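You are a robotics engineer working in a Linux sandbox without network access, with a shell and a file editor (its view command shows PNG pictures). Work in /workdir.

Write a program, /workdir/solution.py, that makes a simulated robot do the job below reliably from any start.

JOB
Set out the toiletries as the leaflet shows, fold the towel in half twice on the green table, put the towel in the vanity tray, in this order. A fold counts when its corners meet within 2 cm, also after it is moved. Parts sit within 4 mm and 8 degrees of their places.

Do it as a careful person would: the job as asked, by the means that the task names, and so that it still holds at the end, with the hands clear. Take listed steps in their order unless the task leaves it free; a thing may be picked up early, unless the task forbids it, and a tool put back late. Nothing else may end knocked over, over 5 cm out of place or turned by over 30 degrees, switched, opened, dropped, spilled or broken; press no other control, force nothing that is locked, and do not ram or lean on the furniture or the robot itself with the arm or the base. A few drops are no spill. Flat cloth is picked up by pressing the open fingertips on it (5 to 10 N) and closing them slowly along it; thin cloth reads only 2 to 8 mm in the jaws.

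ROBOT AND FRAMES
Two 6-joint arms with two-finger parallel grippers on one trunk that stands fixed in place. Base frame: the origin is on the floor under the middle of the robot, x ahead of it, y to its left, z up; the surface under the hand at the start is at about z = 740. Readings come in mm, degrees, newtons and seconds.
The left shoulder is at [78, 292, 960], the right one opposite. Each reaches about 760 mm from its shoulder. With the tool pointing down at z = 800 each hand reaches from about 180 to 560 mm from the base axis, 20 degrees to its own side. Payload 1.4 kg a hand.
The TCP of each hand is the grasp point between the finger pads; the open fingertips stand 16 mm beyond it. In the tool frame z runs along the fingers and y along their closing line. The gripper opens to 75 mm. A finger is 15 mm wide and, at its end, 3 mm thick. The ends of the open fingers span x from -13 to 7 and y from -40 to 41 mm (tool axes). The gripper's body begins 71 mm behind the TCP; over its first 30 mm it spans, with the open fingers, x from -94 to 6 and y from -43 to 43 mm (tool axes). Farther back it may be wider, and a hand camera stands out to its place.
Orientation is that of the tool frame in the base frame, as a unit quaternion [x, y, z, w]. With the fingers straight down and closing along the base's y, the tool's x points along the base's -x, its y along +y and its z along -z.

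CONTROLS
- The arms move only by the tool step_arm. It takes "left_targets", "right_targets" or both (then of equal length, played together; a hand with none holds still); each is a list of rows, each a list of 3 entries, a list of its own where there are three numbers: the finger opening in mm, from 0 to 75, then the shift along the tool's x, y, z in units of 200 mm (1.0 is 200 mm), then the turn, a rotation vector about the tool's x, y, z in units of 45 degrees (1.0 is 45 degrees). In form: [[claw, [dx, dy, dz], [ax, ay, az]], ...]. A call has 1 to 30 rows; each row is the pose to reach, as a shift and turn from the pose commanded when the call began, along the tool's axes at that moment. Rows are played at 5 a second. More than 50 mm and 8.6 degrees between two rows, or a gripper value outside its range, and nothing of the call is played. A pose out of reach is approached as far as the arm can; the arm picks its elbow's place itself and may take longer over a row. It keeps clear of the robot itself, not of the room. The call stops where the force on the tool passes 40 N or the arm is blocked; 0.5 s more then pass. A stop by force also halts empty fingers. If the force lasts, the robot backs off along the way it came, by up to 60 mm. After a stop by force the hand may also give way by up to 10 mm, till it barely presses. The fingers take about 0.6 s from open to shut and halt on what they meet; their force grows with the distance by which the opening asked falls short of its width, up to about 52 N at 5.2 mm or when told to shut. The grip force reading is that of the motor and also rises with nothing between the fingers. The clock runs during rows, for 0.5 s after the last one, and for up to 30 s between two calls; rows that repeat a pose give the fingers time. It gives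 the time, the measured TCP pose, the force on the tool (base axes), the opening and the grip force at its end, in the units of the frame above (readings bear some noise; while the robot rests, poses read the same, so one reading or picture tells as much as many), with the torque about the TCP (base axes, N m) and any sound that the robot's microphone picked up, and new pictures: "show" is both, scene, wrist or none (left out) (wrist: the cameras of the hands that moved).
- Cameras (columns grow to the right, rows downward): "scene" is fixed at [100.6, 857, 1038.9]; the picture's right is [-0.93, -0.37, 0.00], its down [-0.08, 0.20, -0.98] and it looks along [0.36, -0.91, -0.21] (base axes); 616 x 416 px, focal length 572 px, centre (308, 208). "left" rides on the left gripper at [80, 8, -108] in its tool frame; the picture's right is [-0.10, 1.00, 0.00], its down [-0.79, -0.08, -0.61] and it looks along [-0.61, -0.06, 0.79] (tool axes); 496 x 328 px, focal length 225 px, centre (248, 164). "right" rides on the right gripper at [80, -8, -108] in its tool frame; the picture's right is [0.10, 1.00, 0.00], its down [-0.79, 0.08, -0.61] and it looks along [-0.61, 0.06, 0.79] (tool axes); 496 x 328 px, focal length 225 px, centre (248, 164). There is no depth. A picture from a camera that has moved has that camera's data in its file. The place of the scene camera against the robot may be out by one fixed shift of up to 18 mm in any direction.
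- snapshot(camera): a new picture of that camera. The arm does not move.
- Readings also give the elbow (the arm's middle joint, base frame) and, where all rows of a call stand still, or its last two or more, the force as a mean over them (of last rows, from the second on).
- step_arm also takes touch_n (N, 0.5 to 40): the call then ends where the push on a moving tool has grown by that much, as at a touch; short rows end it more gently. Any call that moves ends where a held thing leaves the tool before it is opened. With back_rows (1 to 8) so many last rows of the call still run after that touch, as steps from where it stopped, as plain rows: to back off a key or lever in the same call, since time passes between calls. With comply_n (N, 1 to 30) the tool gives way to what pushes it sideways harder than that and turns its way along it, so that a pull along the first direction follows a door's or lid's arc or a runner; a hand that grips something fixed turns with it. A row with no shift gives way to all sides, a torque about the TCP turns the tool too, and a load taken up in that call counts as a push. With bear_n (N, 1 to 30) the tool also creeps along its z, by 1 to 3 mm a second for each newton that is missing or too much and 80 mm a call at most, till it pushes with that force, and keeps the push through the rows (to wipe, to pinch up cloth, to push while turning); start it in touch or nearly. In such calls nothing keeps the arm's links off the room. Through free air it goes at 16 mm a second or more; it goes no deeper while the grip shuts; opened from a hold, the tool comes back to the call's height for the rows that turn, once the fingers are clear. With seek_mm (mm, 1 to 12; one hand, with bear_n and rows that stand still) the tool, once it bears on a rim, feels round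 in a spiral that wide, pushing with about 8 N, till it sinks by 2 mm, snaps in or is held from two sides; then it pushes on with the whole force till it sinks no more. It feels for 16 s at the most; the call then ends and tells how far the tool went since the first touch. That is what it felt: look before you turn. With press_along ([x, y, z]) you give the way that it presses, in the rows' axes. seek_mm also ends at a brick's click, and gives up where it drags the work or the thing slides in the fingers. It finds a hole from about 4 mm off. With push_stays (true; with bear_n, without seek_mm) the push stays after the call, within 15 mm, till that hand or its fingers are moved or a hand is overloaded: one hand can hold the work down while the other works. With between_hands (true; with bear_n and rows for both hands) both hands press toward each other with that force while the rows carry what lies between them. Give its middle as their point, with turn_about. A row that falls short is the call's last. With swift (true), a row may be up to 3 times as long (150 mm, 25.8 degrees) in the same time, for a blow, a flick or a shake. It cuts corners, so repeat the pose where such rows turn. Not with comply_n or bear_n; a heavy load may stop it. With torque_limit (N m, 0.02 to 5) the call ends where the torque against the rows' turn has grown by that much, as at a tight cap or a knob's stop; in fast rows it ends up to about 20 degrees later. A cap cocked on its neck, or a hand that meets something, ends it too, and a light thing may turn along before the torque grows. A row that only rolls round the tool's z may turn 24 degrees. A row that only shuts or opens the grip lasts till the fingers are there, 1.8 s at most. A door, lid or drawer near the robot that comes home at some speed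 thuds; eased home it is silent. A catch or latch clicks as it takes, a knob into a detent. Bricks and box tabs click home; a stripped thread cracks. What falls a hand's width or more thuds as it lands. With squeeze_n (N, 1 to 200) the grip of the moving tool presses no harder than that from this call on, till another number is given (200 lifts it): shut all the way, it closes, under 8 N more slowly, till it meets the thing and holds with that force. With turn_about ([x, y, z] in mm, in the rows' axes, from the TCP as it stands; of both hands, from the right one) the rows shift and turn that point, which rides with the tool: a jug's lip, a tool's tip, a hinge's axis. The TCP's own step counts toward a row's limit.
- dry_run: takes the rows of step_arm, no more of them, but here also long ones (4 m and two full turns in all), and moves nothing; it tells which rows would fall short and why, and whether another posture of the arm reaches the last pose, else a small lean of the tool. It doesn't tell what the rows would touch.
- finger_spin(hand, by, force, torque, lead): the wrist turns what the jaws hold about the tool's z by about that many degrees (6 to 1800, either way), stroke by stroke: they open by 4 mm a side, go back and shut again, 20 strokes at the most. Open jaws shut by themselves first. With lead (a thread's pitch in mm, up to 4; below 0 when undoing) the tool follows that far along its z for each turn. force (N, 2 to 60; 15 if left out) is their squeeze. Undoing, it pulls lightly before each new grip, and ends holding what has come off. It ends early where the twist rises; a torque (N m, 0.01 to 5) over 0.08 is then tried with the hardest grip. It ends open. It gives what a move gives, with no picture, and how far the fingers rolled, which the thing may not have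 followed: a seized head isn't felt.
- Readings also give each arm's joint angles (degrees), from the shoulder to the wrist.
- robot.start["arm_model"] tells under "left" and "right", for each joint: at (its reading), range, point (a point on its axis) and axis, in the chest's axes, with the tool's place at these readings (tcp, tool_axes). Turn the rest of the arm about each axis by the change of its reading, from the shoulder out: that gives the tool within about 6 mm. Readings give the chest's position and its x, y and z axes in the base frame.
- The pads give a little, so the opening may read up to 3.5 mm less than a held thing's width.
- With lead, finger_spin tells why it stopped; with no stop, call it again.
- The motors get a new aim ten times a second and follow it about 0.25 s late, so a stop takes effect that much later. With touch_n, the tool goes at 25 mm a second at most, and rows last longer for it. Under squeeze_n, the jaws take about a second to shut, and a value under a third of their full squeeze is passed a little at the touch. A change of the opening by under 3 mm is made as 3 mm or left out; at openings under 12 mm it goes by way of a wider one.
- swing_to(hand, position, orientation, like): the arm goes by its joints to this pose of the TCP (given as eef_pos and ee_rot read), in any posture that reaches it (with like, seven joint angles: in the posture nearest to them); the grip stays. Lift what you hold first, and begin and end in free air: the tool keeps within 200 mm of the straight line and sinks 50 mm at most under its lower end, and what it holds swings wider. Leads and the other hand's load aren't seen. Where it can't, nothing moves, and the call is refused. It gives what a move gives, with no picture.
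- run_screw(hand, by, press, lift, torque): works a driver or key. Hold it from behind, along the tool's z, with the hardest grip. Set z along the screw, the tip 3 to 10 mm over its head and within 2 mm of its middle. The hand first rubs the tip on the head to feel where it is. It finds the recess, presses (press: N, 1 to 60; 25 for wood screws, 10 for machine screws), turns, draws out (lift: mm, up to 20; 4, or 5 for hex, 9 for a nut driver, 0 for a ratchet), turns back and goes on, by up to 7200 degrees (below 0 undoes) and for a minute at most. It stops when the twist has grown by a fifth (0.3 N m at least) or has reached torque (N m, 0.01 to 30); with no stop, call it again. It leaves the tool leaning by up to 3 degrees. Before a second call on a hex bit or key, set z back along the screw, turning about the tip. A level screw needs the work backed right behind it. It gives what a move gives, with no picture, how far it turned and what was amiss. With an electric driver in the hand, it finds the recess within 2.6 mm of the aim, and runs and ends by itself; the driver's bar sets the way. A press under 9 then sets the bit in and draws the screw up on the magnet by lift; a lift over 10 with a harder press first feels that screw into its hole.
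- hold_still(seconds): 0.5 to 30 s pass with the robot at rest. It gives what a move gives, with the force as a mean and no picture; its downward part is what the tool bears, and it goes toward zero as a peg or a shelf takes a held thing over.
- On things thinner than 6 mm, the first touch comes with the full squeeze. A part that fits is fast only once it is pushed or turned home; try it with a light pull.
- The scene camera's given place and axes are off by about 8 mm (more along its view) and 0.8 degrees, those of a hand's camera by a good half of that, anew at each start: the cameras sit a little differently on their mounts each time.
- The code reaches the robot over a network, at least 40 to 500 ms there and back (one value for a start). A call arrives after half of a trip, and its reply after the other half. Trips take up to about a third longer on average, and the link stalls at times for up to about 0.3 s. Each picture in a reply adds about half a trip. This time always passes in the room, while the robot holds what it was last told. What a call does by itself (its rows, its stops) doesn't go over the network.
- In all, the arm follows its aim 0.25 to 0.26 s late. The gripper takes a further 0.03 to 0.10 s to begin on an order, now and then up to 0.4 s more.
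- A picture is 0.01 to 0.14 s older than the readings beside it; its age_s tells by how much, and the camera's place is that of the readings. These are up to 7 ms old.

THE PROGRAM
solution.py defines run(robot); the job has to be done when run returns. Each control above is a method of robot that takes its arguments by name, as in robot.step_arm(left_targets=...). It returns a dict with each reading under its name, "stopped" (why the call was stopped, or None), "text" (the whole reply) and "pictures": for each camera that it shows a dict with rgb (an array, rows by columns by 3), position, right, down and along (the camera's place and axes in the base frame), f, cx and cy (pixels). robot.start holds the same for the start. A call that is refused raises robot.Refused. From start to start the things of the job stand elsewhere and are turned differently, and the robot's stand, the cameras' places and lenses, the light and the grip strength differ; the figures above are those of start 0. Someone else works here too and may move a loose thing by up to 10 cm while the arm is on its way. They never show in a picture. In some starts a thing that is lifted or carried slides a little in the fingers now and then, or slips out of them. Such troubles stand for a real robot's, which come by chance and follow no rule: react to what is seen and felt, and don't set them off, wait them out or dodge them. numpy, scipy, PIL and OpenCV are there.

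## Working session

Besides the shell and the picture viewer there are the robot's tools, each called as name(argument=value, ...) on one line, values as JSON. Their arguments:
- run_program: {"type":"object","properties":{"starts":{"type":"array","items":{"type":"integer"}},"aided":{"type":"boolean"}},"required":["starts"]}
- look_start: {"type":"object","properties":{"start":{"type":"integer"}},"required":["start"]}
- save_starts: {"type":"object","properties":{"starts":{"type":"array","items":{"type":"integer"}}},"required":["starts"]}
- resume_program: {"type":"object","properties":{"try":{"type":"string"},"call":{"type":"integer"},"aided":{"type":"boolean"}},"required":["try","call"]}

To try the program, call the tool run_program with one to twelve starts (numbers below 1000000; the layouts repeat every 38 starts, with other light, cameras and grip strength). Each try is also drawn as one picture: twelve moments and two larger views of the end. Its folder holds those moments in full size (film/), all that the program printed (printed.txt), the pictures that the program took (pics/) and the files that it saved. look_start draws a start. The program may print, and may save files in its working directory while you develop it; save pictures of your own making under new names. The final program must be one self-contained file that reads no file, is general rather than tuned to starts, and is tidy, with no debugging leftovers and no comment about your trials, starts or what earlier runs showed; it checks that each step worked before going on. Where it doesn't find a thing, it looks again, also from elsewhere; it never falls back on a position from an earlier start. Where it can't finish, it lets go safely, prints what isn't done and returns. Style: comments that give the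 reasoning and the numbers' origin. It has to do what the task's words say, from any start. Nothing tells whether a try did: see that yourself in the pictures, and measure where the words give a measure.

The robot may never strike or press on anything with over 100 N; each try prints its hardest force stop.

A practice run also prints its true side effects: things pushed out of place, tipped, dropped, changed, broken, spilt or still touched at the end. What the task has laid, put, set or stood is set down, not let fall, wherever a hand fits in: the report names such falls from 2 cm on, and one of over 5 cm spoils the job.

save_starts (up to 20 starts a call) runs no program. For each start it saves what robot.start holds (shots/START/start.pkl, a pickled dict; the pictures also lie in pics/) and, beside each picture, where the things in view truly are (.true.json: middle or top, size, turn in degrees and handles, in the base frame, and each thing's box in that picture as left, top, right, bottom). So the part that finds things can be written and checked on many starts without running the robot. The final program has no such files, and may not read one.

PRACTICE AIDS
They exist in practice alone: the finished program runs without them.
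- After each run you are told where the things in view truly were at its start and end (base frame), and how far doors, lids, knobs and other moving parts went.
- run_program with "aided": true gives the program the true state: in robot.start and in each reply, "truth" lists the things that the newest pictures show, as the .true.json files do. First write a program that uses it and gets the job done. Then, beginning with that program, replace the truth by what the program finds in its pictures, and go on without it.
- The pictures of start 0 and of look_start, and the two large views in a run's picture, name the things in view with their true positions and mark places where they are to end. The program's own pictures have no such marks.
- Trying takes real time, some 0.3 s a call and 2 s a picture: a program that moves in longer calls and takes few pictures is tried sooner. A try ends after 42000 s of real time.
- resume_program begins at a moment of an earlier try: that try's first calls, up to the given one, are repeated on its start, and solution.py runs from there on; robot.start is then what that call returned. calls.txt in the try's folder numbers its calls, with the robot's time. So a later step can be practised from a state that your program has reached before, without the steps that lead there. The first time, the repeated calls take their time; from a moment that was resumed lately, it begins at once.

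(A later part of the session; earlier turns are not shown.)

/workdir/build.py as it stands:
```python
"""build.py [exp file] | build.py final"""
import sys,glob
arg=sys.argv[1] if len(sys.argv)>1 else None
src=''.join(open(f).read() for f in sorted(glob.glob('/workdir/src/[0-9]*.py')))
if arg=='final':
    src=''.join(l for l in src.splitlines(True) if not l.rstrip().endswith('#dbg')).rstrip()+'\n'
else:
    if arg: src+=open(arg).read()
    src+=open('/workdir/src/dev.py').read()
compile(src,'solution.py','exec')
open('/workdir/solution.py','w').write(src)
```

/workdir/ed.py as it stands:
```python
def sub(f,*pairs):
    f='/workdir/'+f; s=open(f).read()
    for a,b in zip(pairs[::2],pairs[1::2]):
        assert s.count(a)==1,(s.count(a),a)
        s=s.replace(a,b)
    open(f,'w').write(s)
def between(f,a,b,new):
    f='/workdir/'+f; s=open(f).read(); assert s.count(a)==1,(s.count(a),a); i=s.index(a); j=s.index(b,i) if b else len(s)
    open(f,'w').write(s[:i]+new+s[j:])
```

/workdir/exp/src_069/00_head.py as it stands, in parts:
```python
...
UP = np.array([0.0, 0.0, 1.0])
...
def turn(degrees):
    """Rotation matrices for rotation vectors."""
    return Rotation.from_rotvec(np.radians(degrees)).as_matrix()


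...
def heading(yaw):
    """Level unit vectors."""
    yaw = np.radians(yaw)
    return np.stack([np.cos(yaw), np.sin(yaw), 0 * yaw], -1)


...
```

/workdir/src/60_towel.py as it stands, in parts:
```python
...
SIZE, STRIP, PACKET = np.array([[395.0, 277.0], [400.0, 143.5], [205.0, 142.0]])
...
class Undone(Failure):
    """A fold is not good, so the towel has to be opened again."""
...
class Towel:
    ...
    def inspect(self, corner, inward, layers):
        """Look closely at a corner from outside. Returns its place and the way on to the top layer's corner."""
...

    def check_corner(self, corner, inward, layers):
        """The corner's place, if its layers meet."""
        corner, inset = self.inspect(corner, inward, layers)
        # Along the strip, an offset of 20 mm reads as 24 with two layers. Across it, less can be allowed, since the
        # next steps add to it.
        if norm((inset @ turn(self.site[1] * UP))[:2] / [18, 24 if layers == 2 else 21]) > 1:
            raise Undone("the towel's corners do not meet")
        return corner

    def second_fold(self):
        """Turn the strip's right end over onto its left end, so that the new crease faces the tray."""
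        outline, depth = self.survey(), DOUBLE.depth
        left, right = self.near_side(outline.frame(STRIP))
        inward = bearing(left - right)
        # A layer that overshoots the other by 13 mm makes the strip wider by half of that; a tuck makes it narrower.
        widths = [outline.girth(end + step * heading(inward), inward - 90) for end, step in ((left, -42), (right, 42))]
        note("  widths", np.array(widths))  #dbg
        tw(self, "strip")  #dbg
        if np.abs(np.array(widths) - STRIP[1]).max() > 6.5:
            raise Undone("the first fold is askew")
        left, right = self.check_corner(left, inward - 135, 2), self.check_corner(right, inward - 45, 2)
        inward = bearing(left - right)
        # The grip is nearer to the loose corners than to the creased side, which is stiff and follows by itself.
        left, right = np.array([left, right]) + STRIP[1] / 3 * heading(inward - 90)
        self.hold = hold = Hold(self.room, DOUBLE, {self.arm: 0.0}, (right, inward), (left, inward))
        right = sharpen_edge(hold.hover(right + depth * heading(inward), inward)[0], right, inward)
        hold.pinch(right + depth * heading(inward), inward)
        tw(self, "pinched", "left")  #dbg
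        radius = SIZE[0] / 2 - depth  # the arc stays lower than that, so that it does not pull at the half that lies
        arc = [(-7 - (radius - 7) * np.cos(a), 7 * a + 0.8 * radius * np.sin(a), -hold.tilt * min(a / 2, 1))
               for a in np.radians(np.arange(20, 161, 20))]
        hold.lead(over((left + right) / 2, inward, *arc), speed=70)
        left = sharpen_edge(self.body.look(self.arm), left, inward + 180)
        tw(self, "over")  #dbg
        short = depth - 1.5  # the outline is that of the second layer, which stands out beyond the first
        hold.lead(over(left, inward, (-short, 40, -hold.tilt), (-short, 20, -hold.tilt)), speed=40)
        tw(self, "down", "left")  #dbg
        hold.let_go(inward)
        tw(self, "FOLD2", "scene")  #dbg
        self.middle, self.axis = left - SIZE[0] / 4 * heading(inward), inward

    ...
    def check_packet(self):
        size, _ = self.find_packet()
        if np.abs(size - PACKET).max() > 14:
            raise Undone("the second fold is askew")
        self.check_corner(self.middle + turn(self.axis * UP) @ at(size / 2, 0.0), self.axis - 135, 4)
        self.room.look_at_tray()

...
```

```bash
cd /workdir && cat src/55_setout.py
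```

```text
# ---------------------------------------------------------------- setting out the toiletries

PAD = np.array([0.0, 0.0, 10.0])  # the point between the pads that is put on an item's axis (tool axes)
PITCHES, SPINS = np.arange(-120, 121, 5.0), np.arange(0, 360, 15.0)
GRASPS = np.array([tool(SPINS, pitch) for pitch in PITCHES])
SEARCH_SPOTS = [[-190, 10], [-190, 260], [-150, -220], [-20, 280], [50, -60], [-120, 480]]  # in the tray's frame
SQUEEZE = 22.0  # keeps an item from swivelling between the pads, and does not dent the carton
# The leaflet's steps, which go along the row of wells: pink, blue and orange cap, carton, soap.
LEAFLET = [(Bottle, "lotion"), (Bottle, "mouthwash"), (Bottle, "bath gel"), (Carton, "dental kit"), (Soap, "soap")]


class Toiletries:
    """Puts the five items into their wells, in the leaflet's order."""

    def __init__(self, room, views, towel):
        self.room, self.body = room, room.body
        self.attempt, self.failed = None, []  # arm, place and the hand's axes there
        self.items = [kind(name, seat) for (kind, name), seat in zip(LEAFLET, SEATS)]
        missing = [item for item in self.items if not item.find(room, views)]
        self.chart_items()
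        for item in missing:
            try:
                self.search(item, lenient=False)
            except Failure:
                towel.draw_back()
                for other in sorted(self.items, key=lambda other: other is not item):  # it may have pushed others too
                    self.search(other)

    def chart_items(self):
        found = [item for item in self.items if item.foot is not None]
        self.room.things = {item.name: item.balls(item.foot, item.axes) for item in found}
        self.room.tray.filled = [item.seat for item in found if self.off_seat(item) < 20]

    def off_seat(self, item):
        """How far the item's foot or top is from where it belongs."""
        miss = item.foot - self.room.tray.to_room(item.seat)
        return max(norm(miss), norm(miss + item.height * (item.axes[:, 2] - UP)))

    def search(self, item, views=(), lenient=True):
        """Look where the item was last or seemed to be, and then all over the table, until it shows."""
        room, views, done = self.room, list(views), []
        spots = list(room.tray.to_room(at(SEARCH_SPOTS, TABLE_Z)))
        if item.foot is not None:
            spots = [at(item.foot, TABLE_Z)] + sorted(spots, key=lambda spot: norm(spot - item.foot))
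        while spots:
            fresh = item.hunch is not None and all(norm(item.hunch - spot) > 50 for spot in done)
            done.append(item.hunch if fresh else spots.pop(0))
            views += room.look(done[-1])
            if item.find(room, views):
                break
        else:
            if not (lenient and item.find(room, views, SURE)):
                raise Failure("the %s was not found" % item.name)
        self.chart_items()

    def take_stock(self, doubted):
        """Look afresh at the tray and find these items. Returns all that are not in their wells."""
        room = self.room
        views = room.look_at_tray()
        for item in [item for item in doubted if not self.in_well(item, views)]:
            seat = room.tray.to_room(item.seat)
            score, foot, axes = item.fit(views, seat + 3 * UP, room.tray.axes, [5, 5, 4, 10, 10, 6], 14)
            note("   leaning %.2f" % score, foot - room.tray.to_room(item.seat), axes[:, 2])  #dbg
            if score > 1.35 * SURE:  # it leans on the rim
                item.foot, item.axes = foot, axes
            else:
                self.search(item, views)
        self.chart_items()
        return [item for item in self.items if self.off_seat(item) > 0.1]

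    def in_well(self, item, views, sure=SURE):
        """Whether the item shows upright in its well."""
        tray = self.room.tray
        seat = tray.to_room(item.seat)
        score, foot, axes = item.fit(views, seat, tray.axes, [2, 2, 0.3, 0, 0, 4])
        if score > sure and norm(foot - seat) > item.leeway:  # the picture's own well may be the better mark
            foot = foot + at(seat, TRAY_TOP) - self.mouth(item, views)
        note("at well", item.name, "%.2f" % score, np.array(item.parts), foot - seat, "truth", -off_truth(tray, item, tray.to_room(item.seat), tray.axes))  #dbg
        if score < sure or norm(foot - seat) > item.leeway:
            return False
        item.foot, item.axes = seat, tray.axes
        return True

    def grasp(self, item, foot, axes, grasps):
        """Hand poses for grasps given in the item's frame."""
        R = axes @ grasps
        p = foot + item.hold * axes[:, 2] - R @ PAD
        lowest = (p[..., 2:] + R[..., 2, :] @ np.array([[7, 0, TIP], [-13, 0, TIP]]).T).min(-1)
        # The fingertips stay off the ground, and off the part of the item that goes into the well.
        sunk = (TRAY_TOP - item.seat[2] + 2) * max(axes[2, 2], 0)
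        floor = self.room.tray.ground(foot + item.hold * axes[:, 2]) + 1 + sunk
        return p + np.maximum(floor - lowest, 0)[..., None] * UP, R

    def costs(self, arm, item, foot, axes):
        """What each grasp costs on the item in this pose; infinite where it is not possible."""
        p, R = self.grasp(item, foot, axes, GRASPS)
        aside = np.abs(wrap(bearing(R[..., 1]) - 90 - bearing(p - arm.base)))
        slant = np.degrees(np.arccos(np.clip(-R[..., 2, 2], -1, 1)))
        uneven = np.abs(R[..., 2, 1])  # how far from level the fingers close
        worth = (uneven < 0.15 + 0.3 * axes[2, 2]) & (aside < 110) & (slant < 62) & (norm(p - arm.base) < 760)
        costs = np.full(worth.shape, np.inf)
        if worth.any():
            clear = self.room.clearance(arm, p[worth], R[worth], 2 * item.half[1] + 18, [item.name, "arms"])
            sight = np.linspace(p[worth] + R[worth] @ arm.eye, foot + 15 * UP, 12)
            hidden = np.clip(8 - self.room.distance(sight, [item.name]).min(0), 0, 20)
            costs[worth] = np.where(clear > 3, 3 * np.maximum(14 - clear, 0) + 3 * hidden, np.inf)
        for lift in (0, 45):
            possible = np.isfinite(costs)
            if possible.any():  # an arm that is nearly straight cannot be placed finely
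                q, reached = arm.solve(p[possible] + lift * UP, R[possible], margin=4.0)
                cramped = 0.3 * np.maximum(50 - arm.elbow_room(q), 0)
                costs[possible] += np.where(reached, 0.02 * np.maximum(68 - q[:, 2], 0) ** 2 + cramped, np.inf)
        for other, place, tried in self.failed:  # next time, have the hand turned otherwise, by up to 60 degrees
            costs += 30 * np.maximum((R * tried).sum((-1, -2)) - 2, 0) * (other is arm and norm(place - foot) < 15)
        return costs + 0.3 * slant + 0.002 * aside ** 2 + 40 * uneven

    def stages(self, item):
        """Poses in which to set the item down for a new grip: first upright, then as it lies but turned."""
        room, chart = self.room, self.room.chart
        bay = room.tray.to_room(at(grid([-80, -15, 50], [-15, 75]).reshape(-1, 2), TRAY_FLOOR))
        near = at([arm.base + reach * heading(yaw) for arm in self.body.arms for reach in (300, 380, 460)
                   for yaw in range(-45, 46, 15)], TABLE_Z)
        free = np.minimum(room.bare, chart.depth(room.green > 0.6 * room.seen))  # and not on the towel
        free = np.minimum(chart.read(free, near), room.distance(near + 15 * UP, [item.name]))
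        near = sorted(near[free > 45], key=lambda place: norm(place - item.foot))[:9:2]
        yield [(place, room.tray.axes) for place in [*bay, *near]]
        if item.axes[2, 2] < 0.3:
            lift = np.abs(item.axes[2]) @ item.half * UP
            yield [(place + lift - item.half[2] * axes[:, 2], axes)
                   for place in [bay[0], *near] for axes in turn(np.outer(SPINS[::3], UP)) @ item.axes]

    def plan(self, item, away_from=None):
        """The next move: item, arm, grasp, and the pose in which to set it down. That is its well if one grasp
        suits both ends, or else the stage from which the way on is cheapest. None if there is no way."""
        tray = self.room.tray

        def tables(foot, axes):
            return np.array([self.costs(arm, item, foot, axes) for arm in self.body.arms])

        def stop(foot, axes, costs, onward):
            """What it costs from here on, over [arm, pitch, spin, the item's turn on arrival]."""
            return np.stack([np.roll(costs, -step, 2) for step in range(len(SPINS))], -1) + onward, foot, axes

        def stage(foot, axes, ways_on):
            costs = tables(foot, axes)
            onward = [(np.roll(costs, -step, 2) + ways_on).min() for step in range(len(SPINS))]
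            return stop(foot, axes, costs, onward + only_every(90) + 30)

        def only_every(degrees):
            return np.where(item.round | (SPINS % degrees == 0), 0, np.inf)

        seat, here = tray.to_room(item.seat), tables(item.foot, item.axes)
        # The camera cannot aim at a well that it sees edge on.
        sight = np.degrees(np.arcsin(unit(GRASPS @ (self.body.left.eye - PAD) + item.hold * UP)[..., 2]))
        at_well = tables(seat, tray.axes) + 6 * np.maximum(28 - sight, 0)
        stops = [stop(seat, tray.axes, at_well + only_every(90), only_every(180))]
        for poses in self.stages(item):
            ways_on = np.min([costs.min(-1) for costs, _, _ in stops], 0)
            if away_from or (here + ways_on).min() > 75:
                stops += [stage(*pose, ways_on) for pose in poses]
        stops = [(here[..., None] + costs + (np.inf if away_from and norm(goal - away_from.foot) < 130 else 0)
                  + (500 if away_from and goal is seat else 0), goal, axes) for costs, goal, axes in stops]
        costs, goal, axes = min(stops, key=lambda stop: stop[0].min())
        if costs.min() >= 500:
            return None
        arm, pitch, spin, step = np.unravel_index(costs.argmin(), costs.shape)
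        note("plan", item.name, self.body.arms[arm].name, "pitch", PITCHES[pitch], "yaws", wrap(SPINS[spin] + bearing(item.axes[:, 0])), wrap(SPINS[spin] + SPINS[step]), "cost", costs.min(), "direct" if goal is seat else tray.to_own(goal), "" if axes[2, 2] > 0.5 else axes[:, 2])  #dbg
        return item, self.body.arms[arm], GRASPS[pitch, spin], goal, axes @ turn(SPINS[step] * UP)

    def hover(self, arm, item, grasp):
        """Bring the open hand over the item, drawn back or tilted as far as needed to see all of it, and look."""
        p, R = self.grasp(item, item.foot, item.axes, grasp)
        back, tilt = grid([0, 30, 60, 90], [0, 10, 20, 30, 40]).reshape(-1, 2).T
        p, R = at(p, TABLE_Z + 125) + np.outer(back, unit(at(R[:, 0], 0.0))), R @ turn(np.outer(tilt, [0, 1, 0]))
        eye, axes = arm.camera(p, R)
        ends = np.array([((item.foot + end * item.axes[:, 2] - eye)[:, None] @ axes)[:, 0] for end in (0, item.height)])
        cut_off = ((ends[..., 1] - item.radius) / ends[..., 2]).min(0) < -0.68  # the picture's upper edge
        self.room.make_way(arm)
        best = self.room.best_pose(arm, p, R, back + 4 * tilt + 500 * cut_off, item.width(grasp) + 18, margin=4.0) or 0
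        self.room.travel(arm, p[best], R[best])
        self.body.grip(arm, item.width(grasp) + 18)
        return self.body.look(arm)

    def pick_up(self, arm, item, grasp, views):
        """Grip the item. Returns its pose in the tool's frame."""
        body, tray, axes, width = self.body, self.room.tray, item.axes, item.width(grasp)
        if not item.rest(tray, views, item.foot, item.axes):
            raise Failure("the %s is no longer where it was" % item.name)
        p, R = self.grasp(item, item.foot, axes if item.round else item.axes, grasp)
        body.move(arm, (p + 55 * UP, R), (p + 4 * UP, R), speed=90)
        body.nudge(arm, PAD, p + R @ PAD)
        # With a second view from between the fingers, its place against the hand needs no known height.
        views.append(body.look(arm))
        if np.median(views[1].light[views[1].free]) < 12:  # the camera is right over the robot's own base
            views.pop()
        score, foot, axes = item.fit(views, item.foot, item.axes, [4, 4, 3 * len(views) - 3, 0, 0, 4], 12, by_colour=0)
        note("  near score", item.fit(views[-1:], foot, axes, [1, 1, 1, 0, 0, 1], 4, by_colour=0)[0])  #dbg
        if item.fit(views[-1:], foot, axes, [1, 1, 1, 0, 0, 1], 4, by_colour=0)[0] < SURE:
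            raise Failure("the %s is not between the fingers" % item.name)
        body.grip(arm, 0, squeeze_n=SQUEEZE)
        body.grip(arm, 0, rows=2)
        note("gripped", item.name, "%.2f" % score, arm.opening, width, "hand off", (arm.pose()[0] - p) @ R, "item", foot - item.foot)  #dbg
        if not -5 < arm.opening - width < 3:
            raise Failure("the %s was not gripped" % item.name)
        p, R = arm.pose()
        foot, axes = (foot - p) @ R, R.T @ axes
        # The pads centre the item and bring its axis into their plane.
        held = (foot + item.hold * axes[:, 2]) * [1, 0, 1]
        axes = align(axes[:, 2], unit(axes[:, 2] * [1, 0, 1])) @ axes
        return held - item.hold * axes[:, 2], axes

    @staticmethod
    def hand_for(held, foot, R, axis=UP):
        """The hand's pose, near the axes R, that brings the held item's foot there and its axis this way."""
        R = align(R @ held[1][:, 2], axis) @ R
        return foot - R @ held[0], R

    @staticmethod
    def in_hand(view, item, held):
        """How the item sits in the fingers now. It may have slid down, or swivelled about the pads."""
        p, R = view.arm.pose(view.q)
        foot, axes, pad = p + R @ held[0], R @ held[1], p + R @ PAD
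        results = [item.fit([view], foot, axes, [0.8, 0.8, 0.6, 0.5, 0.5, 0.5], by_colour=0)]
        guesses = [(0, 0), (6, 0), (12, 0), (19, 0), (0, -7), (0, 7)]
        if results[0][0] < 1.2 * SURE:
            guesses += [(0, side * swivel) for side in (-1, 1) for swivel in range(14, 50, 7)]
        for slide, swivel in guesses:
            swung = turn(swivel * R[:, 1])
            results.append(item.fit([view], pad + swung @ (foot - pad) - slide * UP, swung @ axes,
                                    [1.2, 1.2, 2, 0.5, 0.5, 0.5], by_colour=0))
        # One picture can mislead, so a change has to fit it clearly better.
        favour = [1.12] + [0.9 if swivel else 1.0 for _, swivel in guesses]
        best = np.argmax([result[0] for result in results] * np.array(favour))
        note("in hand", np.array([r[0] for r in results]), results[best][1] - foot, np.degrees(results[best][2][:2, 2] - axes[:2, 2]), "SLID" if best else "")  #dbg
        _, foot, axes = results[best]
        return (foot - p) @ R, R.T @ axes

    def mouth(self, item, views):
        """Where the item's well opens, as this hand must reckon it. A view tells the direction five times
        better than the distance."""
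        tray, weights, total = self.room.tray, 0, 0
        for view in views:
            fit = max((TrayFit(view, tray, near, 0.3) for near in (True, False)), key=lambda fit: fit.count)
            point = fit.to_room(at(item.seat, TRAY_TOP))
            note("  mouth", fit.count, fit.wells, fit.fair, point - tray.to_room(at(item.seat, TRAY_TOP)))  #dbg
            if fit.fair:
                weight = np.eye(3) - 0.96 * np.outer(*[unit(point - view.eye)] * 2)
                weights, total = weights + weight, total + weight @ point
        if not np.any(weights):
            raise Failure("the tray is no longer where it was")
        return np.linalg.solve(weights, total)

    def insert(self, arm, item, held, R):
        """Stand the held item in its well. There is 1.4 mm of play, about what the camera and the arm are good for,
        so each touch on the rim rules out one place and the likeliest that is left comes next."""
        body, depth = self.body, TRAY_TOP - item.seat[2]
        views = [body.look(arm)]
        held = self.in_hand(views[0], item, held)
        body.move(arm, self.hand_for(held, self.mouth(item, views) + 14 * UP, R), speed=50)
        views.append(body.look(arm))
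        mouth = self.mouth(item, views)
        offsets = grid(np.arange(-8, 8.1, 0.5), np.arange(-4, 4.1, 0.5)).reshape(-1, 2)
        places = mouth + offsets @ [np.cross(R[:, 1], UP), at(R[:, 1], 0.0)]
        odds = (1 + norm((offsets - [item.mirage, 0]) / [2.5, 1.3]) ** 2) ** -2
        rim = mouth[2]
        for _ in range(9):
            held = self.in_hand(views[-1], item, held)
            note("  off truth", off_truth(self.room.tray, item, arm.pose()[0] + arm.pose()[1] @ held[0] - mouth + self.room.tray.to_room(at(item.seat, TRAY_TOP)), arm.pose()[1] @ held[1]))  #dbg
            if not item.round:
                R = turn(wrap(self.room.tray.yaw - bearing(R @ held[1][:, 0]), 180) * UP) @ R
            aim = places[odds.argmax()]
            p, R = self.hand_for(held, aim, R)
            body.move(arm, (p + 14 * UP, R), (p + 9 * UP, R), speed=30)
            for height in (5.5, 3.5, 3, 2.5, 2):
                miss = body.nudge(arm, held[0], aim + height * UP) - aim
                note("    nudge", miss)  #dbg
                if miss[2] < 5 and norm(miss[:2]) < 0.7:
                    break
            note("  try", offsets[odds.argmax()], "J3 %d" % arm.q[2])  #dbg
            foot = body.lower(arm, held[0], aim - depth * UP)
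            rim = max(rim, foot[2])
            if foot[2] < min(rim, mouth[2] + 3) - 0.6 * depth:
                return
            for tried in (aim, foot):  # it slides on as it is pressed
                odds *= 1 - 0.6 * np.exp(-(norm((places - tried)[:, :2]) / 1.5) ** 4)
            body.move(arm, (p + 14 * UP, R), speed=40)
            views.append(body.look(arm))
        raise Failure("the %s does not go into its well" % item.name)

    def set_down(self, arm, p, R):
        self.body.move(arm, (p + 10 * UP, R), speed=60)
        self.body.lower(arm, PAD, p + R @ PAD - 3 * UP)

    def carry(self, arm, item, held, p, R):
        """Take the held item to a pose, as low as the way allows: it may slip out."""
        heights = max(p[2], self.hand_for(held, (TRAY_TOP + 22) * UP, R)[0][2]) + np.array([0, 30, 60, 85])
        self.room.travel(arm, p, R, heights, ignore=[item.name], load=item.balls(*held))
        if arm.opening < 15:
            raise Slipped("the %s has slipped out" % item.name)

    def release(self, arm):
        p, R = arm.pose()
        self.body.move(arm, (p, R))  # takes off the pressure, which would push the freed hand down
        self.body.grip(arm, min(arm.opening + 18, OPEN), rows=2)
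        self.body.move(arm, (at(p, max(p[2], TABLE_Z + 130)), R), speed=100)

    def next_move(self, item):
        """A move of the item or, if it has fallen against others, of one of those."""
        others = [other for other in self.items if self.off_seat(other) > 25 and 0 < norm(other.foot - item.foot) < 130]
        move = self.plan(item)
        for other in sorted(others, key=lambda other: norm(other.foot - item.foot - item.hold * item.axes[:, 2])):
            move = move or self.plan(other, away_from=item)
        if not move:
            raise Failure("the %s cannot be brought to its well" % item.name)
        return move

    def bring(self, item, arm, grasp, goal, axes):
        """Make a move. True if the item then stands in its well."""
        to_well = norm(goal - self.room.tray.to_room(item.seat)) < 1
        views = [self.hover(arm, item, grasp)]
        if self.off_seat(item) < 25 and self.in_well(item, views):  # the look from afar has erred
            return True
        try:
            self.attempt = arm, item.foot, item.axes @ grasp
            held = self.pick_up(arm, item, grasp, views)
            taken = arm.pose()
            try:
                p, R = self.hand_for(held, at(goal, TRAY_TOP + 28), axes @ grasp, axes[:, 2])
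                self.attempt = arm, goal, R
                self.carry(arm, item, held, p, R)
                if to_well:
                    self.insert(arm, item, held, R)
                else:
                    held_now = self.in_hand(self.body.look(arm), item, held)
                    self.set_down(arm, *self.hand_for(held_now, goal, R, axes[:, 2]))
            except Failure:
                if arm.opening > 15:  # still in the hand: back to where it stood
                    self.carry(arm, item, held, taken[0] + 25 * UP, taken[1])
                    self.set_down(arm, *taken)
                else:
                    item.foot = at(arm.pose()[0], TABLE_Z)
                raise
        finally:
            self.release(arm)
        item.foot, item.axes = goal, axes
        views = [self.body.look(arm)]  # the hand's shadow dulls the item now
        if not (self.in_well(item, views, 0.6 * SURE) if to_well else item.rest(self.room.tray, views, goal, axes)):
            raise Failure("the %s is not where it was put" % item.name)
        self.chart_items()
        return to_well

    def set_out(self, astray=None):
        """Bring the items to their wells, until a look at the tray shows them all there."""
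        astray, troubles = list(self.items if astray is None else astray), 0
        for _ in range(30):
            if not astray:
                return
            try:
                self.attempt = None
                if self.bring(*self.next_move(astray[0])):
                    astray = astray[1:] or self.take_stock(self.items)
            except Failure as trouble:
                note("TROUBLE", trouble)  #dbg
                if self.attempt and not isinstance(trouble, Slipped):
                    self.failed.append(self.attempt)
                troubles += 1
                if troubles > 10:
                    raise
                astray = self.take_stock([item for item in self.items if item not in astray[1:]])
        raise Failure("the %s does not stay in its well" % astray[0].name)
```

```bash
cd /workdir && python3 - <<'EOF'
from ed import *
f='src/60_towel.py'
between(f,'    def check_corner(','    def second_fold(','''    def check_corner(self, corner, inward, layers, least, most):
        """The corner's place, if its layers meet: along the strip, the top one may read so far inside it."""
        corner, inset = self.inspect(corner, inward, layers)
        across, along, _ = np.abs(inset @ turn(self.site[1] * UP))
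        if across > 16 or not least <= along <= most:
            raise Undone("the towel's corners do not meet")
        return corner

''')
sub(f,'''        left, right = self.check_corner(left, inward - 135, 2), self.check_corner(right, inward - 45, 2)
''','''        left, right = self.check_corner(left, inward - 135, 2, 0, 9), self.check_corner(right, inward - 45, 2, 2, 23)
''','self.axis - 135, 4)','self.axis - 135, 4, 0, 21)',
'''        left, right = np.array([left, right]) + STRIP[1] / 3 * heading(inward - 90)
''','''        # They swing out by 3 mm as they fall.
        left, right = [left, right] + np.outer(STRIP[1] / 3 + np.array([3, 0]), heading(inward - 90))
''','short = depth - 1.5','short = depth + 3.5')
EOF
python3 build.py
```

```text
(no output)
```

run_program(starts=[1049,1050,1051,1052,1053,1054,1055,1056,1057,1058,1059,1061], aided=true)

```text
start 1049: the program ran to its end; ended at 853 s after 509 calls; force stops 0; side effects: none; picture: runs/072_start1049/film.png
truly, at the start (base frame, mm): lotion bottle middle [308.0, 37.0, 779.0], turned 128.0 degrees; mouthwash bottle middle [266.0, -391.0, 779.0], turned 173.0 degrees; bath gel bottle middle [288.0, -279.0, 779.0], turned 34.0 degrees; dental kit middle [292.0, -184.0, 785.0], turned 89.0 degrees; wrapped soap middle [342.0, -373.0, 750.0], turned -21.0 degrees; towel middle [373.0, 190.0, 763.0], its own corners [[360.0, 222.0, 743.0], [464.0, 166.0, 744.0], [421.0, 100.0, 769.0], [254.0, 226.0, 743.0]], 28% lying open; green table top [580.0, 120.0, 740.0], turned -90.0 degrees; vanity tray top [470.0, -141.0, 746.0], turned -90.0 degrees; vanity tray middle [470.0, -175.0, 752.0], turned -90.0 degrees
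truly, at the end (base frame, mm): lotion bottle middle [579.0, -278.0, 787.0], turned 67.0 degrees; mouthwash bottle middle [531.0, -278.0, 787.0], turned -131.0 degrees; bath gel bottle middle [481.0, -278.0, 787.0], turned 25.0 degrees; dental kit middle [429.0, -279.0, 793.0], turned 90.0 degrees; wrapped soap middle [370.0, -279.0, 768.0], turned 5.0 degrees; towel middle [436.0, -142.0, 759.0], its own corners [[372.0, -44.0, 749.0], [377.0, -49.0, 772.0], [383.0, -38.0, 768.0], [374.0, -46.0, 757.0]], 27% lying open; green table top [580.0, 120.0, 740.0], turned -90.0 degrees; vanity tray top [470.0, -141.0, 746.0], turned -90.0 degrees; vanity tray middle [470.0, -175.0, 752.0], turned -90.0 degrees

start 1050: the program ran to its end; ended at 758 s after 481 calls; force stops 0; side effects: none; picture: runs/072_start1050/film.png
truly, at the start (base frame, mm): lotion bottle middle [374.0, 115.0, 779.0], turned -24.0 degrees; mouthwash bottle middle [302.0, 210.0, 779.0], turned 65.0 degrees; bath gel bottle middle [290.0, -28.0, 779.0], turned -127.0 degrees; dental kit middle [269.0, -82.0, 785.0], turned 88.0 degrees; wrapped soap middle [295.0, -299.0, 750.0], turned -167.0 degrees; towel middle [425.0, 376.0, 762.0], its own corners [[419.0, 413.0, 743.0], [514.0, 333.0, 744.0], [456.0, 277.0, 770.0], [318.0, 435.0, 743.0]], 29% lying open; green table top [580.0, 220.0, 740.0], turned -90.0 degrees; vanity tray top [470.0, -41.0, 746.0], turned -90.0 degrees; vanity tray middle [470.0, -75.0, 752.0], turned -90.0 degrees
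truly, at the end (base frame, mm): lotion bottle middle [580.0, -177.0, 787.0], turned -65.0 degrees; mouthwash bottle middle [531.0, -179.0, 787.0], turned 13.0 degrees; bath gel bottle middle [480.0, -179.0, 787.0], turned -158.0 degrees; dental kit middle [430.0, -178.0, 793.0], turned 91.0 degrees; wrapped soap middle [371.0, -179.0, 768.0], turned -177.0 degrees; towel middle [427.0, -39.0, 759.0], its own corners [[359.0, 51.0, 749.0], [362.0, 49.0, 778.0], [363.0, 57.0, 769.0], [362.0, 54.0, 761.0]], 26% lying open; green table top [580.0, 220.0, 740.0], turned -90.0 degrees; vanity tray top [470.0, -41.0, 746.0], turned -90.0 degrees; vanity tray middle [470.0, -75.0, 752.0], turned -90.0 degrees

start 1051: the program ran to its end; ended at 907 s after 502 calls; force stops 0; side effects: none; picture: runs/072_start1051/film.png
truly, at the start (base frame, mm): lotion bottle middle [414.0, 38.0, 779.0], turned 131.0 degrees; mouthwash bottle middle [493.0, -456.0, 779.0], turned -11.0 degrees; bath gel bottle middle [328.0, -167.0, 779.0], turned -65.0 degrees; dental kit middle [344.0, -353.0, 785.0], turned -90.0 degrees; wrapped soap middle [348.0, -498.0, 750.0], turned 59.0 degrees; towel middle [490.0, 155.0, 762.0], its own corners [[499.0, 188.0, 743.0], [491.0, 34.0, 743.0], [488.0, 47.0, 752.0], [420.0, 258.0, 743.0]], 31% lying open; green table top [630.0, 20.0, 740.0], turned -90.0 degrees; vanity tray top [520.0, -241.0, 746.0], turned -90.0 degrees; vanity tray middle [520.0, -275.0, 752.0], turned -90.0 degrees
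truly, at the end (base frame, mm): lotion bottle middle [629.0, -378.0, 787.0], turned 66.0 degrees; mouthwash bottle middle [581.0, -379.0, 787.0], turned 0.0 degrees; bath gel bottle middle [531.0, -379.0, 787.0], turned -99.0 degrees; dental kit middle [480.0, -379.0, 793.0], turned -90.0 degrees; wrapped soap middle [419.0, -379.0, 768.0], turned 91.0 degrees; towel middle [478.0, -247.0, 759.0], its own corners [[412.0, -157.0, 749.0], [415.0, -154.0, 769.0], [419.0, -144.0, 761.0], [413.0, -156.0, 755.0]], 25% lying open; green table top [630.0, 20.0, 740.0], turned -90.0 degrees; vanity tray top [520.0, -241.0, 746.0], turned -90.0 degrees; vanity tray middle [520.0, -275.0, 752.0], turned -90.0 degrees

start 1052: the program ran to its end; ended at 1159 s after 635 calls; force stops 0; side effects: none; picture: runs/072_start1052/film.png
truly, at the start (base frame, mm): lotion bottle middle [380.0, -43.0, 779.0], turned -157.0 degrees; mouthwash bottle middle [368.0, -458.0, 779.0], turned -52.0 degrees; bath gel bottle middle [427.0, 29.0, 779.0], turned 111.0 degrees; dental kit middle [266.0, -412.0, 785.0], turned 105.0 degrees; wrapped soap middle [279.0, -288.0, 750.0], turned -2.0 degrees; towel middle [427.0, 111.0, 764.0], its own corners [[442.0, 132.0, 743.0], [488.0, 38.0, 743.0], [413.0, -4.0, 799.0], [351.0, 206.0, 743.0]], 29% lying open; green table top [580.0, 20.0, 740.0], turned -90.0 degrees; vanity tray top [470.0, -241.0, 746.0], turned -90.0 degrees; vanity tray middle [470.0, -275.0, 752.0], turned -90.0 degrees
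truly, at the end (base frame, mm): lotion bottle middle [581.0, -378.0, 787.0], turned 148.0 degrees; mouthwash bottle middle [531.0, -378.0, 787.0], turned -26.0 degrees; bath gel bottle middle [481.0, -378.0, 787.0], turned 50.0 degrees; dental kit middle [429.0, -379.0, 793.0], turned 90.0 degrees; wrapped soap middle [369.0, -379.0, 768.0], turned -63.0 degrees; towel middle [432.0, -250.0, 760.0], its own corners [[368.0, -157.0, 749.0], [373.0, -155.0, 769.0], [377.0, -144.0, 761.0], [368.0, -155.0, 755.0]], 26% lying open; green table top [580.0, 20.0, 740.0], turned -90.0 degrees; vanity tray top [470.0, -241.0, 746.0], turned -90.0 degrees; vanity tray middle [470.0, -275.0, 752.0], turned -90.0 degrees

start 1053: the program ran to its end; ended at 814 s after 472 calls; force stops 0; side effects: none; picture: runs/072_start1053/film.png
truly, at the start (base frame, mm): lotion bottle middle [306.0, 49.0, 779.0], turned 71.0 degrees; mouthwash bottle middle [393.0, 148.0, 779.0], turned -16.0 degrees; bath gel bottle middle [375.0, 214.0, 779.0], turned 80.0 degrees; dental kit middle [314.0, -73.0, 785.0], turned -21.0 degrees; wrapped soap middle [325.0, -300.0, 750.0], turned -52.0 degrees; towel middle [502.0, 281.0, 761.0], its own corners [[509.0, 315.0, 743.0], [551.0, 198.0, 744.0], [473.0, 180.0, 775.0], [433.0, 384.0, 743.0]], 30% lying open; green table top [630.0, 170.0, 740.0], turned -90.0 degrees; vanity tray top [520.0, -91.0, 746.0], turned -90.0 degrees; vanity tray middle [520.0, -125.0, 752.0], turned -90.0 degrees
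truly, at the end (base frame, mm): lotion bottle middle [629.0, -228.0, 787.0], turned 5.0 degrees; mouthwash bottle middle [581.0, -228.0, 787.0], turned -61.0 degrees; bath gel bottle middle [531.0, -228.0, 787.0], turned 38.0 degrees; dental kit middle [479.0, -229.0, 793.0], turned -91.0 degrees; wrapped soap middle [419.0, -229.0, 768.0], turned -82.0 degrees; towel middle [476.0, -97.0, 760.0], its own corners [[399.0, -5.0, 752.0], [395.0, -21.0, 769.0], [402.0, -22.0, 762.0], [399.0, -8.0, 757.0]], 26% lying open; green table top [630.0, 170.0, 740.0], turned -90.0 degrees; vanity tray top [520.0, -91.0, 746.0], turned -90.0 degrees; vanity tray middle [520.0, -125.0, 752.0], turned -90.0 degrees

start 1054: the program ran to its end; ended at 852 s after 542 calls; force stops 0; side effects: none; picture: runs/072_start1054/film.png
truly, at the start (base frame, mm): lotion bottle middle [278.0, -42.0, 779.0], turned 67.0 degrees; mouthwash bottle middle [453.0, 66.0, 779.0], turned -37.0 degrees; bath gel bottle middle [244.0, 29.0, 779.0], turned -114.0 degrees; dental kit middle [283.0, -209.0, 785.0], turned -164.0 degrees; wrapped soap middle [369.0, -370.0, 750.0], turned -49.0 degrees; towel middle [380.0, 237.0, 763.0], its own corners [[365.0, 267.0, 743.0], [469.0, 214.0, 744.0], [427.0, 146.0, 771.0], [261.0, 271.0, 743.0]], 28% lying open; green table top [580.0, 120.0, 740.0], turned -90.0 degrees; vanity tray top [470.0, -141.0, 746.0], turned -90.0 degrees; vanity tray middle [470.0, -175.0, 752.0], turned -90.0 degrees; leaflet middle [753.0, 48.0, 873.0], turned -99.0 degrees
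truly, at the end (base frame, mm): lotion bottle middle [581.0, -279.0, 787.0], turned -7.0 degrees; mouthwash bottle middle [529.0, -279.0, 787.0], turned -76.0 degrees; bath gel bottle middle [481.0, -279.0, 787.0], turned -152.0 degrees; dental kit middle [429.0, -278.0, 793.0], turned 90.0 degrees; wrapped soap middle [371.0, -277.0, 768.0], turned -34.0 degrees; towel middle [432.0, -140.0, 759.0], its own corners [[370.0, -47.0, 749.0], [367.0, -50.0, 772.0], [374.0, -38.0, 768.0], [372.0, -47.0, 758.0]], 26% lying open; green table top [580.0, 120.0, 740.0], turned -90.0 degrees; vanity tray top [470.0, -141.0, 746.0], turned -90.0 degrees; vanity tray middle [470.0, -175.0, 752.0], turned -90.0 degrees

start 1055: the program ran to its end; ended at 827 s after 496 calls; force stops 0; side effects: none; picture: runs/072_start1055/film.png
truly, at the start (base frame, mm): lotion bottle middle [370.0, 47.0, 779.0], turned 150.0 degrees; mouthwash bottle middle [390.0, -257.0, 779.0], turned 131.0 degrees; bath gel bottle middle [385.0, -203.0, 779.0], turned 78.0 degrees; dental kit middle [461.0, -386.0, 785.0], turned -49.0 degrees; wrapped soap middle [557.0, -380.0, 750.0], turned -123.0 degrees; towel middle [537.0, 222.0, 762.0], its own corners [[537.0, 257.0, 743.0], [613.0, 154.0, 743.0], [539.0, 118.0, 769.0], [440.0, 296.0, 743.0]], 29% lying open; green table top [680.0, 120.0, 740.0], turned -90.0 degrees; vanity tray top [570.0, -141.0, 746.0], turned -90.0 degrees; vanity tray middle [570.0, -175.0, 752.0], turned -90.0 degrees
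truly, at the end (base frame, mm): lotion bottle middle [679.0, -279.0, 787.0], turned 96.0 degrees; mouthwash bottle middle [630.0, -278.0, 787.0], turned 84.0 degrees; bath gel bottle middle [580.0, -279.0, 787.0], turned 56.0 degrees; dental kit middle [531.0, -278.0, 793.0], turned -89.0 degrees; wrapped soap middle [470.0, -278.0, 768.0], turned -111.0 degrees; towel middle [525.0, -145.0, 759.0], its own corners [[453.0, -56.0, 749.0], [453.0, -62.0, 772.0], [455.0, -49.0, 761.0], [452.0, -55.0, 755.0]], 26% lying open; green table top [680.0, 120.0, 740.0], turned -90.0 degrees; vanity tray top [570.0, -141.0, 746.0], turned -90.0 degrees; vanity tray middle [570.0, -175.0, 752.0], turned -90.0 degrees

start 1056: the program ran to its end; ended at 877 s after 493 calls; force stops 0; side effects: none; picture: runs/072_start1056/film.png
truly, at the start (base frame, mm): lotion bottle middle [351.0, -329.0, 779.0], turned -90.0 degrees; mouthwash bottle middle [340.0, -242.0, 779.0], turned -90.0 degrees; bath gel bottle middle [340.0, -62.0, 779.0], turned -22.0 degrees; dental kit middle [351.0, -494.0, 785.0], turned -139.0 degrees; wrapped soap middle [293.0, -316.0, 750.0], turned 176.0 degrees; towel middle [494.0, 85.0, 762.0], its own corners [[490.0, 121.0, 743.0], [570.0, 25.0, 744.0], [504.0, -17.0, 777.0], [389.0, 160.0, 743.0]], 28% lying open; green table top [630.0, 20.0, 740.0], turned -90.0 degrees; vanity tray top [520.0, -241.0, 746.0], turned -90.0 degrees; vanity tray middle [520.0, -275.0, 752.0], turned -90.0 degrees
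truly, at the end (base frame, mm): lotion bottle middle [630.0, -378.0, 787.0], turned -78.0 degrees; mouthwash bottle middle [581.0, -377.0, 787.0], turned -143.0 degrees; bath gel bottle middle [531.0, -378.0, 787.0], turned -59.0 degrees; dental kit middle [479.0, -378.0, 793.0], turned -91.0 degrees; wrapped soap middle [419.0, -379.0, 768.0], turned -125.0 degrees; towel middle [482.0, -240.0, 759.0], its own corners [[418.0, -148.0, 752.0], [421.0, -149.0, 774.0], [424.0, -138.0, 768.0], [419.0, -146.0, 758.0]], 27% lying open; green table top [630.0, 20.0, 740.0], turned -90.0 degrees; vanity tray top [520.0, -241.0, 746.0], turned -90.0 degrees; vanity tray middle [520.0, -275.0, 752.0], turned -90.0 degrees

start 1057: the program ran to its end; ended at 873 s after 522 calls; force stops 0; side effects: none; picture: runs/072_start1057/film.png
truly, at the start (base frame, mm): lotion bottle middle [517.0, 27.0, 779.0], turned -21.0 degrees; mouthwash bottle middle [542.0, -401.0, 779.0], turned 62.0 degrees; bath gel bottle middle [430.0, 26.0, 779.0], turned -117.0 degrees; dental kit middle [383.0, -159.0, 785.0], turned 17.0 degrees; wrapped soap middle [356.0, -293.0, 750.0], turned 91.0 degrees; towel middle [517.0, 338.0, 760.0], its own corners [[536.0, 377.0, 743.0], [560.0, 254.0, 744.0], [473.0, 218.0, 743.0], [468.0, 454.0, 743.0]], 32% lying open; green table top [680.0, 120.0, 740.0], turned -90.0 degrees; vanity tray top [570.0, -141.0, 746.0], turned -90.0 degrees; vanity tray middle [570.0, -175.0, 752.0], turned -90.0 degrees
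truly, at the end (base frame, mm): lotion bottle middle [679.0, -279.0, 787.0], turned -57.0 degrees; mouthwash bottle middle [629.0, -279.0, 787.0], turned 79.0 degrees; bath gel bottle middle [579.0, -278.0, 787.0], turned -158.0 degrees; dental kit middle [530.0, -279.0, 793.0], turned -91.0 degrees; wrapped soap middle [471.0, -278.0, 768.0], turned 96.0 degrees; towel middle [523.0, -142.0, 759.0], its own corners [[453.0, -55.0, 749.0], [457.0, -50.0, 770.0], [461.0, -45.0, 764.0], [455.0, -51.0, 757.0]], 26% lying open; green table top [680.0, 120.0, 740.0], turned -90.0 degrees; vanity tray top [570.0, -141.0, 746.0], turned -90.0 degrees; vanity tray middle [570.0, -175.0, 752.0], turned -90.0 degrees

start 1058: the program ran to its end; ended at 938 s after 500 calls; force stops 0; side effects: none; picture: runs/072_start1058/film.png
truly, at the start (base frame, mm): lotion bottle middle [415.0, 105.0, 779.0], turned -99.0 degrees; mouthwash bottle middle [497.0, 106.0, 779.0], turned 103.0 degrees; bath gel bottle middle [378.0, -181.0, 779.0], turned -125.0 degrees; dental kit middle [395.0, -283.0, 785.0], turned -49.0 degrees; wrapped soap middle [396.0, -374.0, 750.0], turned -94.0 degrees; towel middle [540.0, 283.0, 760.0], its own corners [[560.0, 322.0, 743.0], [590.0, 206.0, 744.0], [498.0, 155.0, 743.0], [482.0, 408.0, 743.0]], 34% lying open; green table top [680.0, 120.0, 740.0], turned -90.0 degrees; vanity tray top [570.0, -141.0, 746.0], turned -90.0 degrees
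truly, at the end (base frame, mm): lotion bottle middle [679.0, -278.0, 787.0], turned -152.0 degrees; mouthwash bottle middle [630.0, -278.0, 787.0], turned 55.0 degrees; bath gel bottle middle [579.0, -279.0, 787.0], turned -150.0 degrees; dental kit middle [529.0, -279.0, 793.0], turned -90.0 degrees; wrapped soap middle [469.0, -278.0, 768.0], turned -78.0 degrees; towel middle [528.0, -150.0, 760.0], its own corners [[463.0, -57.0, 751.0], [461.0, -63.0, 771.0], [467.0, -50.0, 761.0], [461.0, -59.0, 757.0]], 25% lying open; green table top [680.0, 120.0, 740.0], turned -90.0 degrees; vanity tray top [570.0, -141.0, 746.0], turned -90.0 degrees; vanity tray middle [570.0, -175.0, 752.0], turned -90.0 degrees

start 1059: the program ran to its end; ended at 687 s after 449 calls; force stops 0; side effects: none; picture: runs/072_start1059/film.png
truly, at the start (base frame, mm): lotion bottle middle [295.0, -3.0, 779.0], turned -53.0 degrees; mouthwash bottle middle [284.0, -90.0, 779.0], turned 28.0 degrees; bath gel bottle middle [320.0, 138.0, 779.0], turned 10.0 degrees; dental kit middle [434.0, 41.0, 785.0], turned 151.0 degrees; wrapped soap middle [359.0, -408.0, 750.0], turned 85.0 degrees; towel middle [373.0, 310.0, 760.0], its own corners [[378.0, 341.0, 743.0], [365.0, 189.0, 743.0], [362.0, 202.0, 755.0], [301.0, 406.0, 743.0]], 30% lying open; green table top [580.0, 120.0, 740.0], turned -90.0 degrees; vanity tray top [470.0, -141.0, 746.0], turned -90.0 degrees; vanity tray middle [470.0, -175.0, 752.0], turned -90.0 degrees
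truly, at the end (base frame, mm): lotion bottle middle [579.0, -278.0, 787.0], turned -111.0 degrees; mouthwash bottle middle [531.0, -279.0, 787.0], turned -33.0 degrees; bath gel bottle middle [481.0, -279.0, 787.0], turned -48.0 degrees; dental kit middle [429.0, -279.0, 793.0], turned 90.0 degrees; wrapped soap middle [370.0, -279.0, 768.0], turned 97.0 degrees; towel middle [434.0, -138.0, 759.0], its own corners [[371.0, -44.0, 760.0], [368.0, -47.0, 777.0], [373.0, -41.0, 775.0], [373.0, -44.0, 766.0]], 26% lying open; green table top [580.0, 120.0, 740.0], turned -90.0 degrees; vanity tray top [470.0, -141.0, 746.0], turned -90.0 degrees; vanity tray middle [470.0, -175.0, 752.0], turned -90.0 degrees

start 1061: the program ran to its end; ended at 940 s after 497 calls; force stops 0; side effects: none; picture: runs/072_start1061/film.png
truly, at the start (base frame, mm): lotion bottle middle [468.0, -318.0, 779.0], turned 162.0 degrees; mouthwash bottle middle [342.0, -114.0, 779.0], turned 21.0 degrees; bath gel bottle middle [355.0, 53.0, 779.0], turned -141.0 degrees; dental kit middle [432.0, 57.0, 785.0], turned 46.0 degrees; wrapped soap middle [332.0, -245.0, 750.0], turned -83.0 degrees; towel middle [448.0, 294.0, 761.0], its own corners [[448.0, 334.0, 743.0], [525.0, 232.0, 743.0], [462.0, 184.0, 751.0], [349.0, 374.0, 743.0]], 28% lying open; green table top [630.0, 170.0, 740.0], turned -90.0 degrees; vanity tray top [520.0, -91.0, 746.0], turned -90.0 degrees; vanity tray middle [520.0, -125.0, 752.0], turned -90.0 degrees
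truly, at the end (base frame, mm): lotion bottle middle [629.0, -228.0, 787.0], turned 163.0 degrees; mouthwash bottle middle [581.0, -227.0, 787.0], turned -2.0 degrees; bath gel bottle middle [531.0, -228.0, 787.0], turned -172.0 degrees; dental kit middle [480.0, -229.0, 793.0], turned -90.0 degrees; wrapped soap middle [420.0, -230.0, 768.0], turned -100.0 degrees; towel middle [474.0, -98.0, 759.0], its own corners [[406.0, -6.0, 749.0], [408.0, -11.0, 771.0], [411.0, -1.0, 761.0], [406.0, -6.0, 755.0]], 25% lying open; green table top [630.0, 170.0, 740.0], turned -90.0 degrees; vanity tray top [520.0, -91.0, 746.0], turned -90.0 degrees; vanity tray middle [520.0, -125.0, 752.0], turned -90.0 degrees
```

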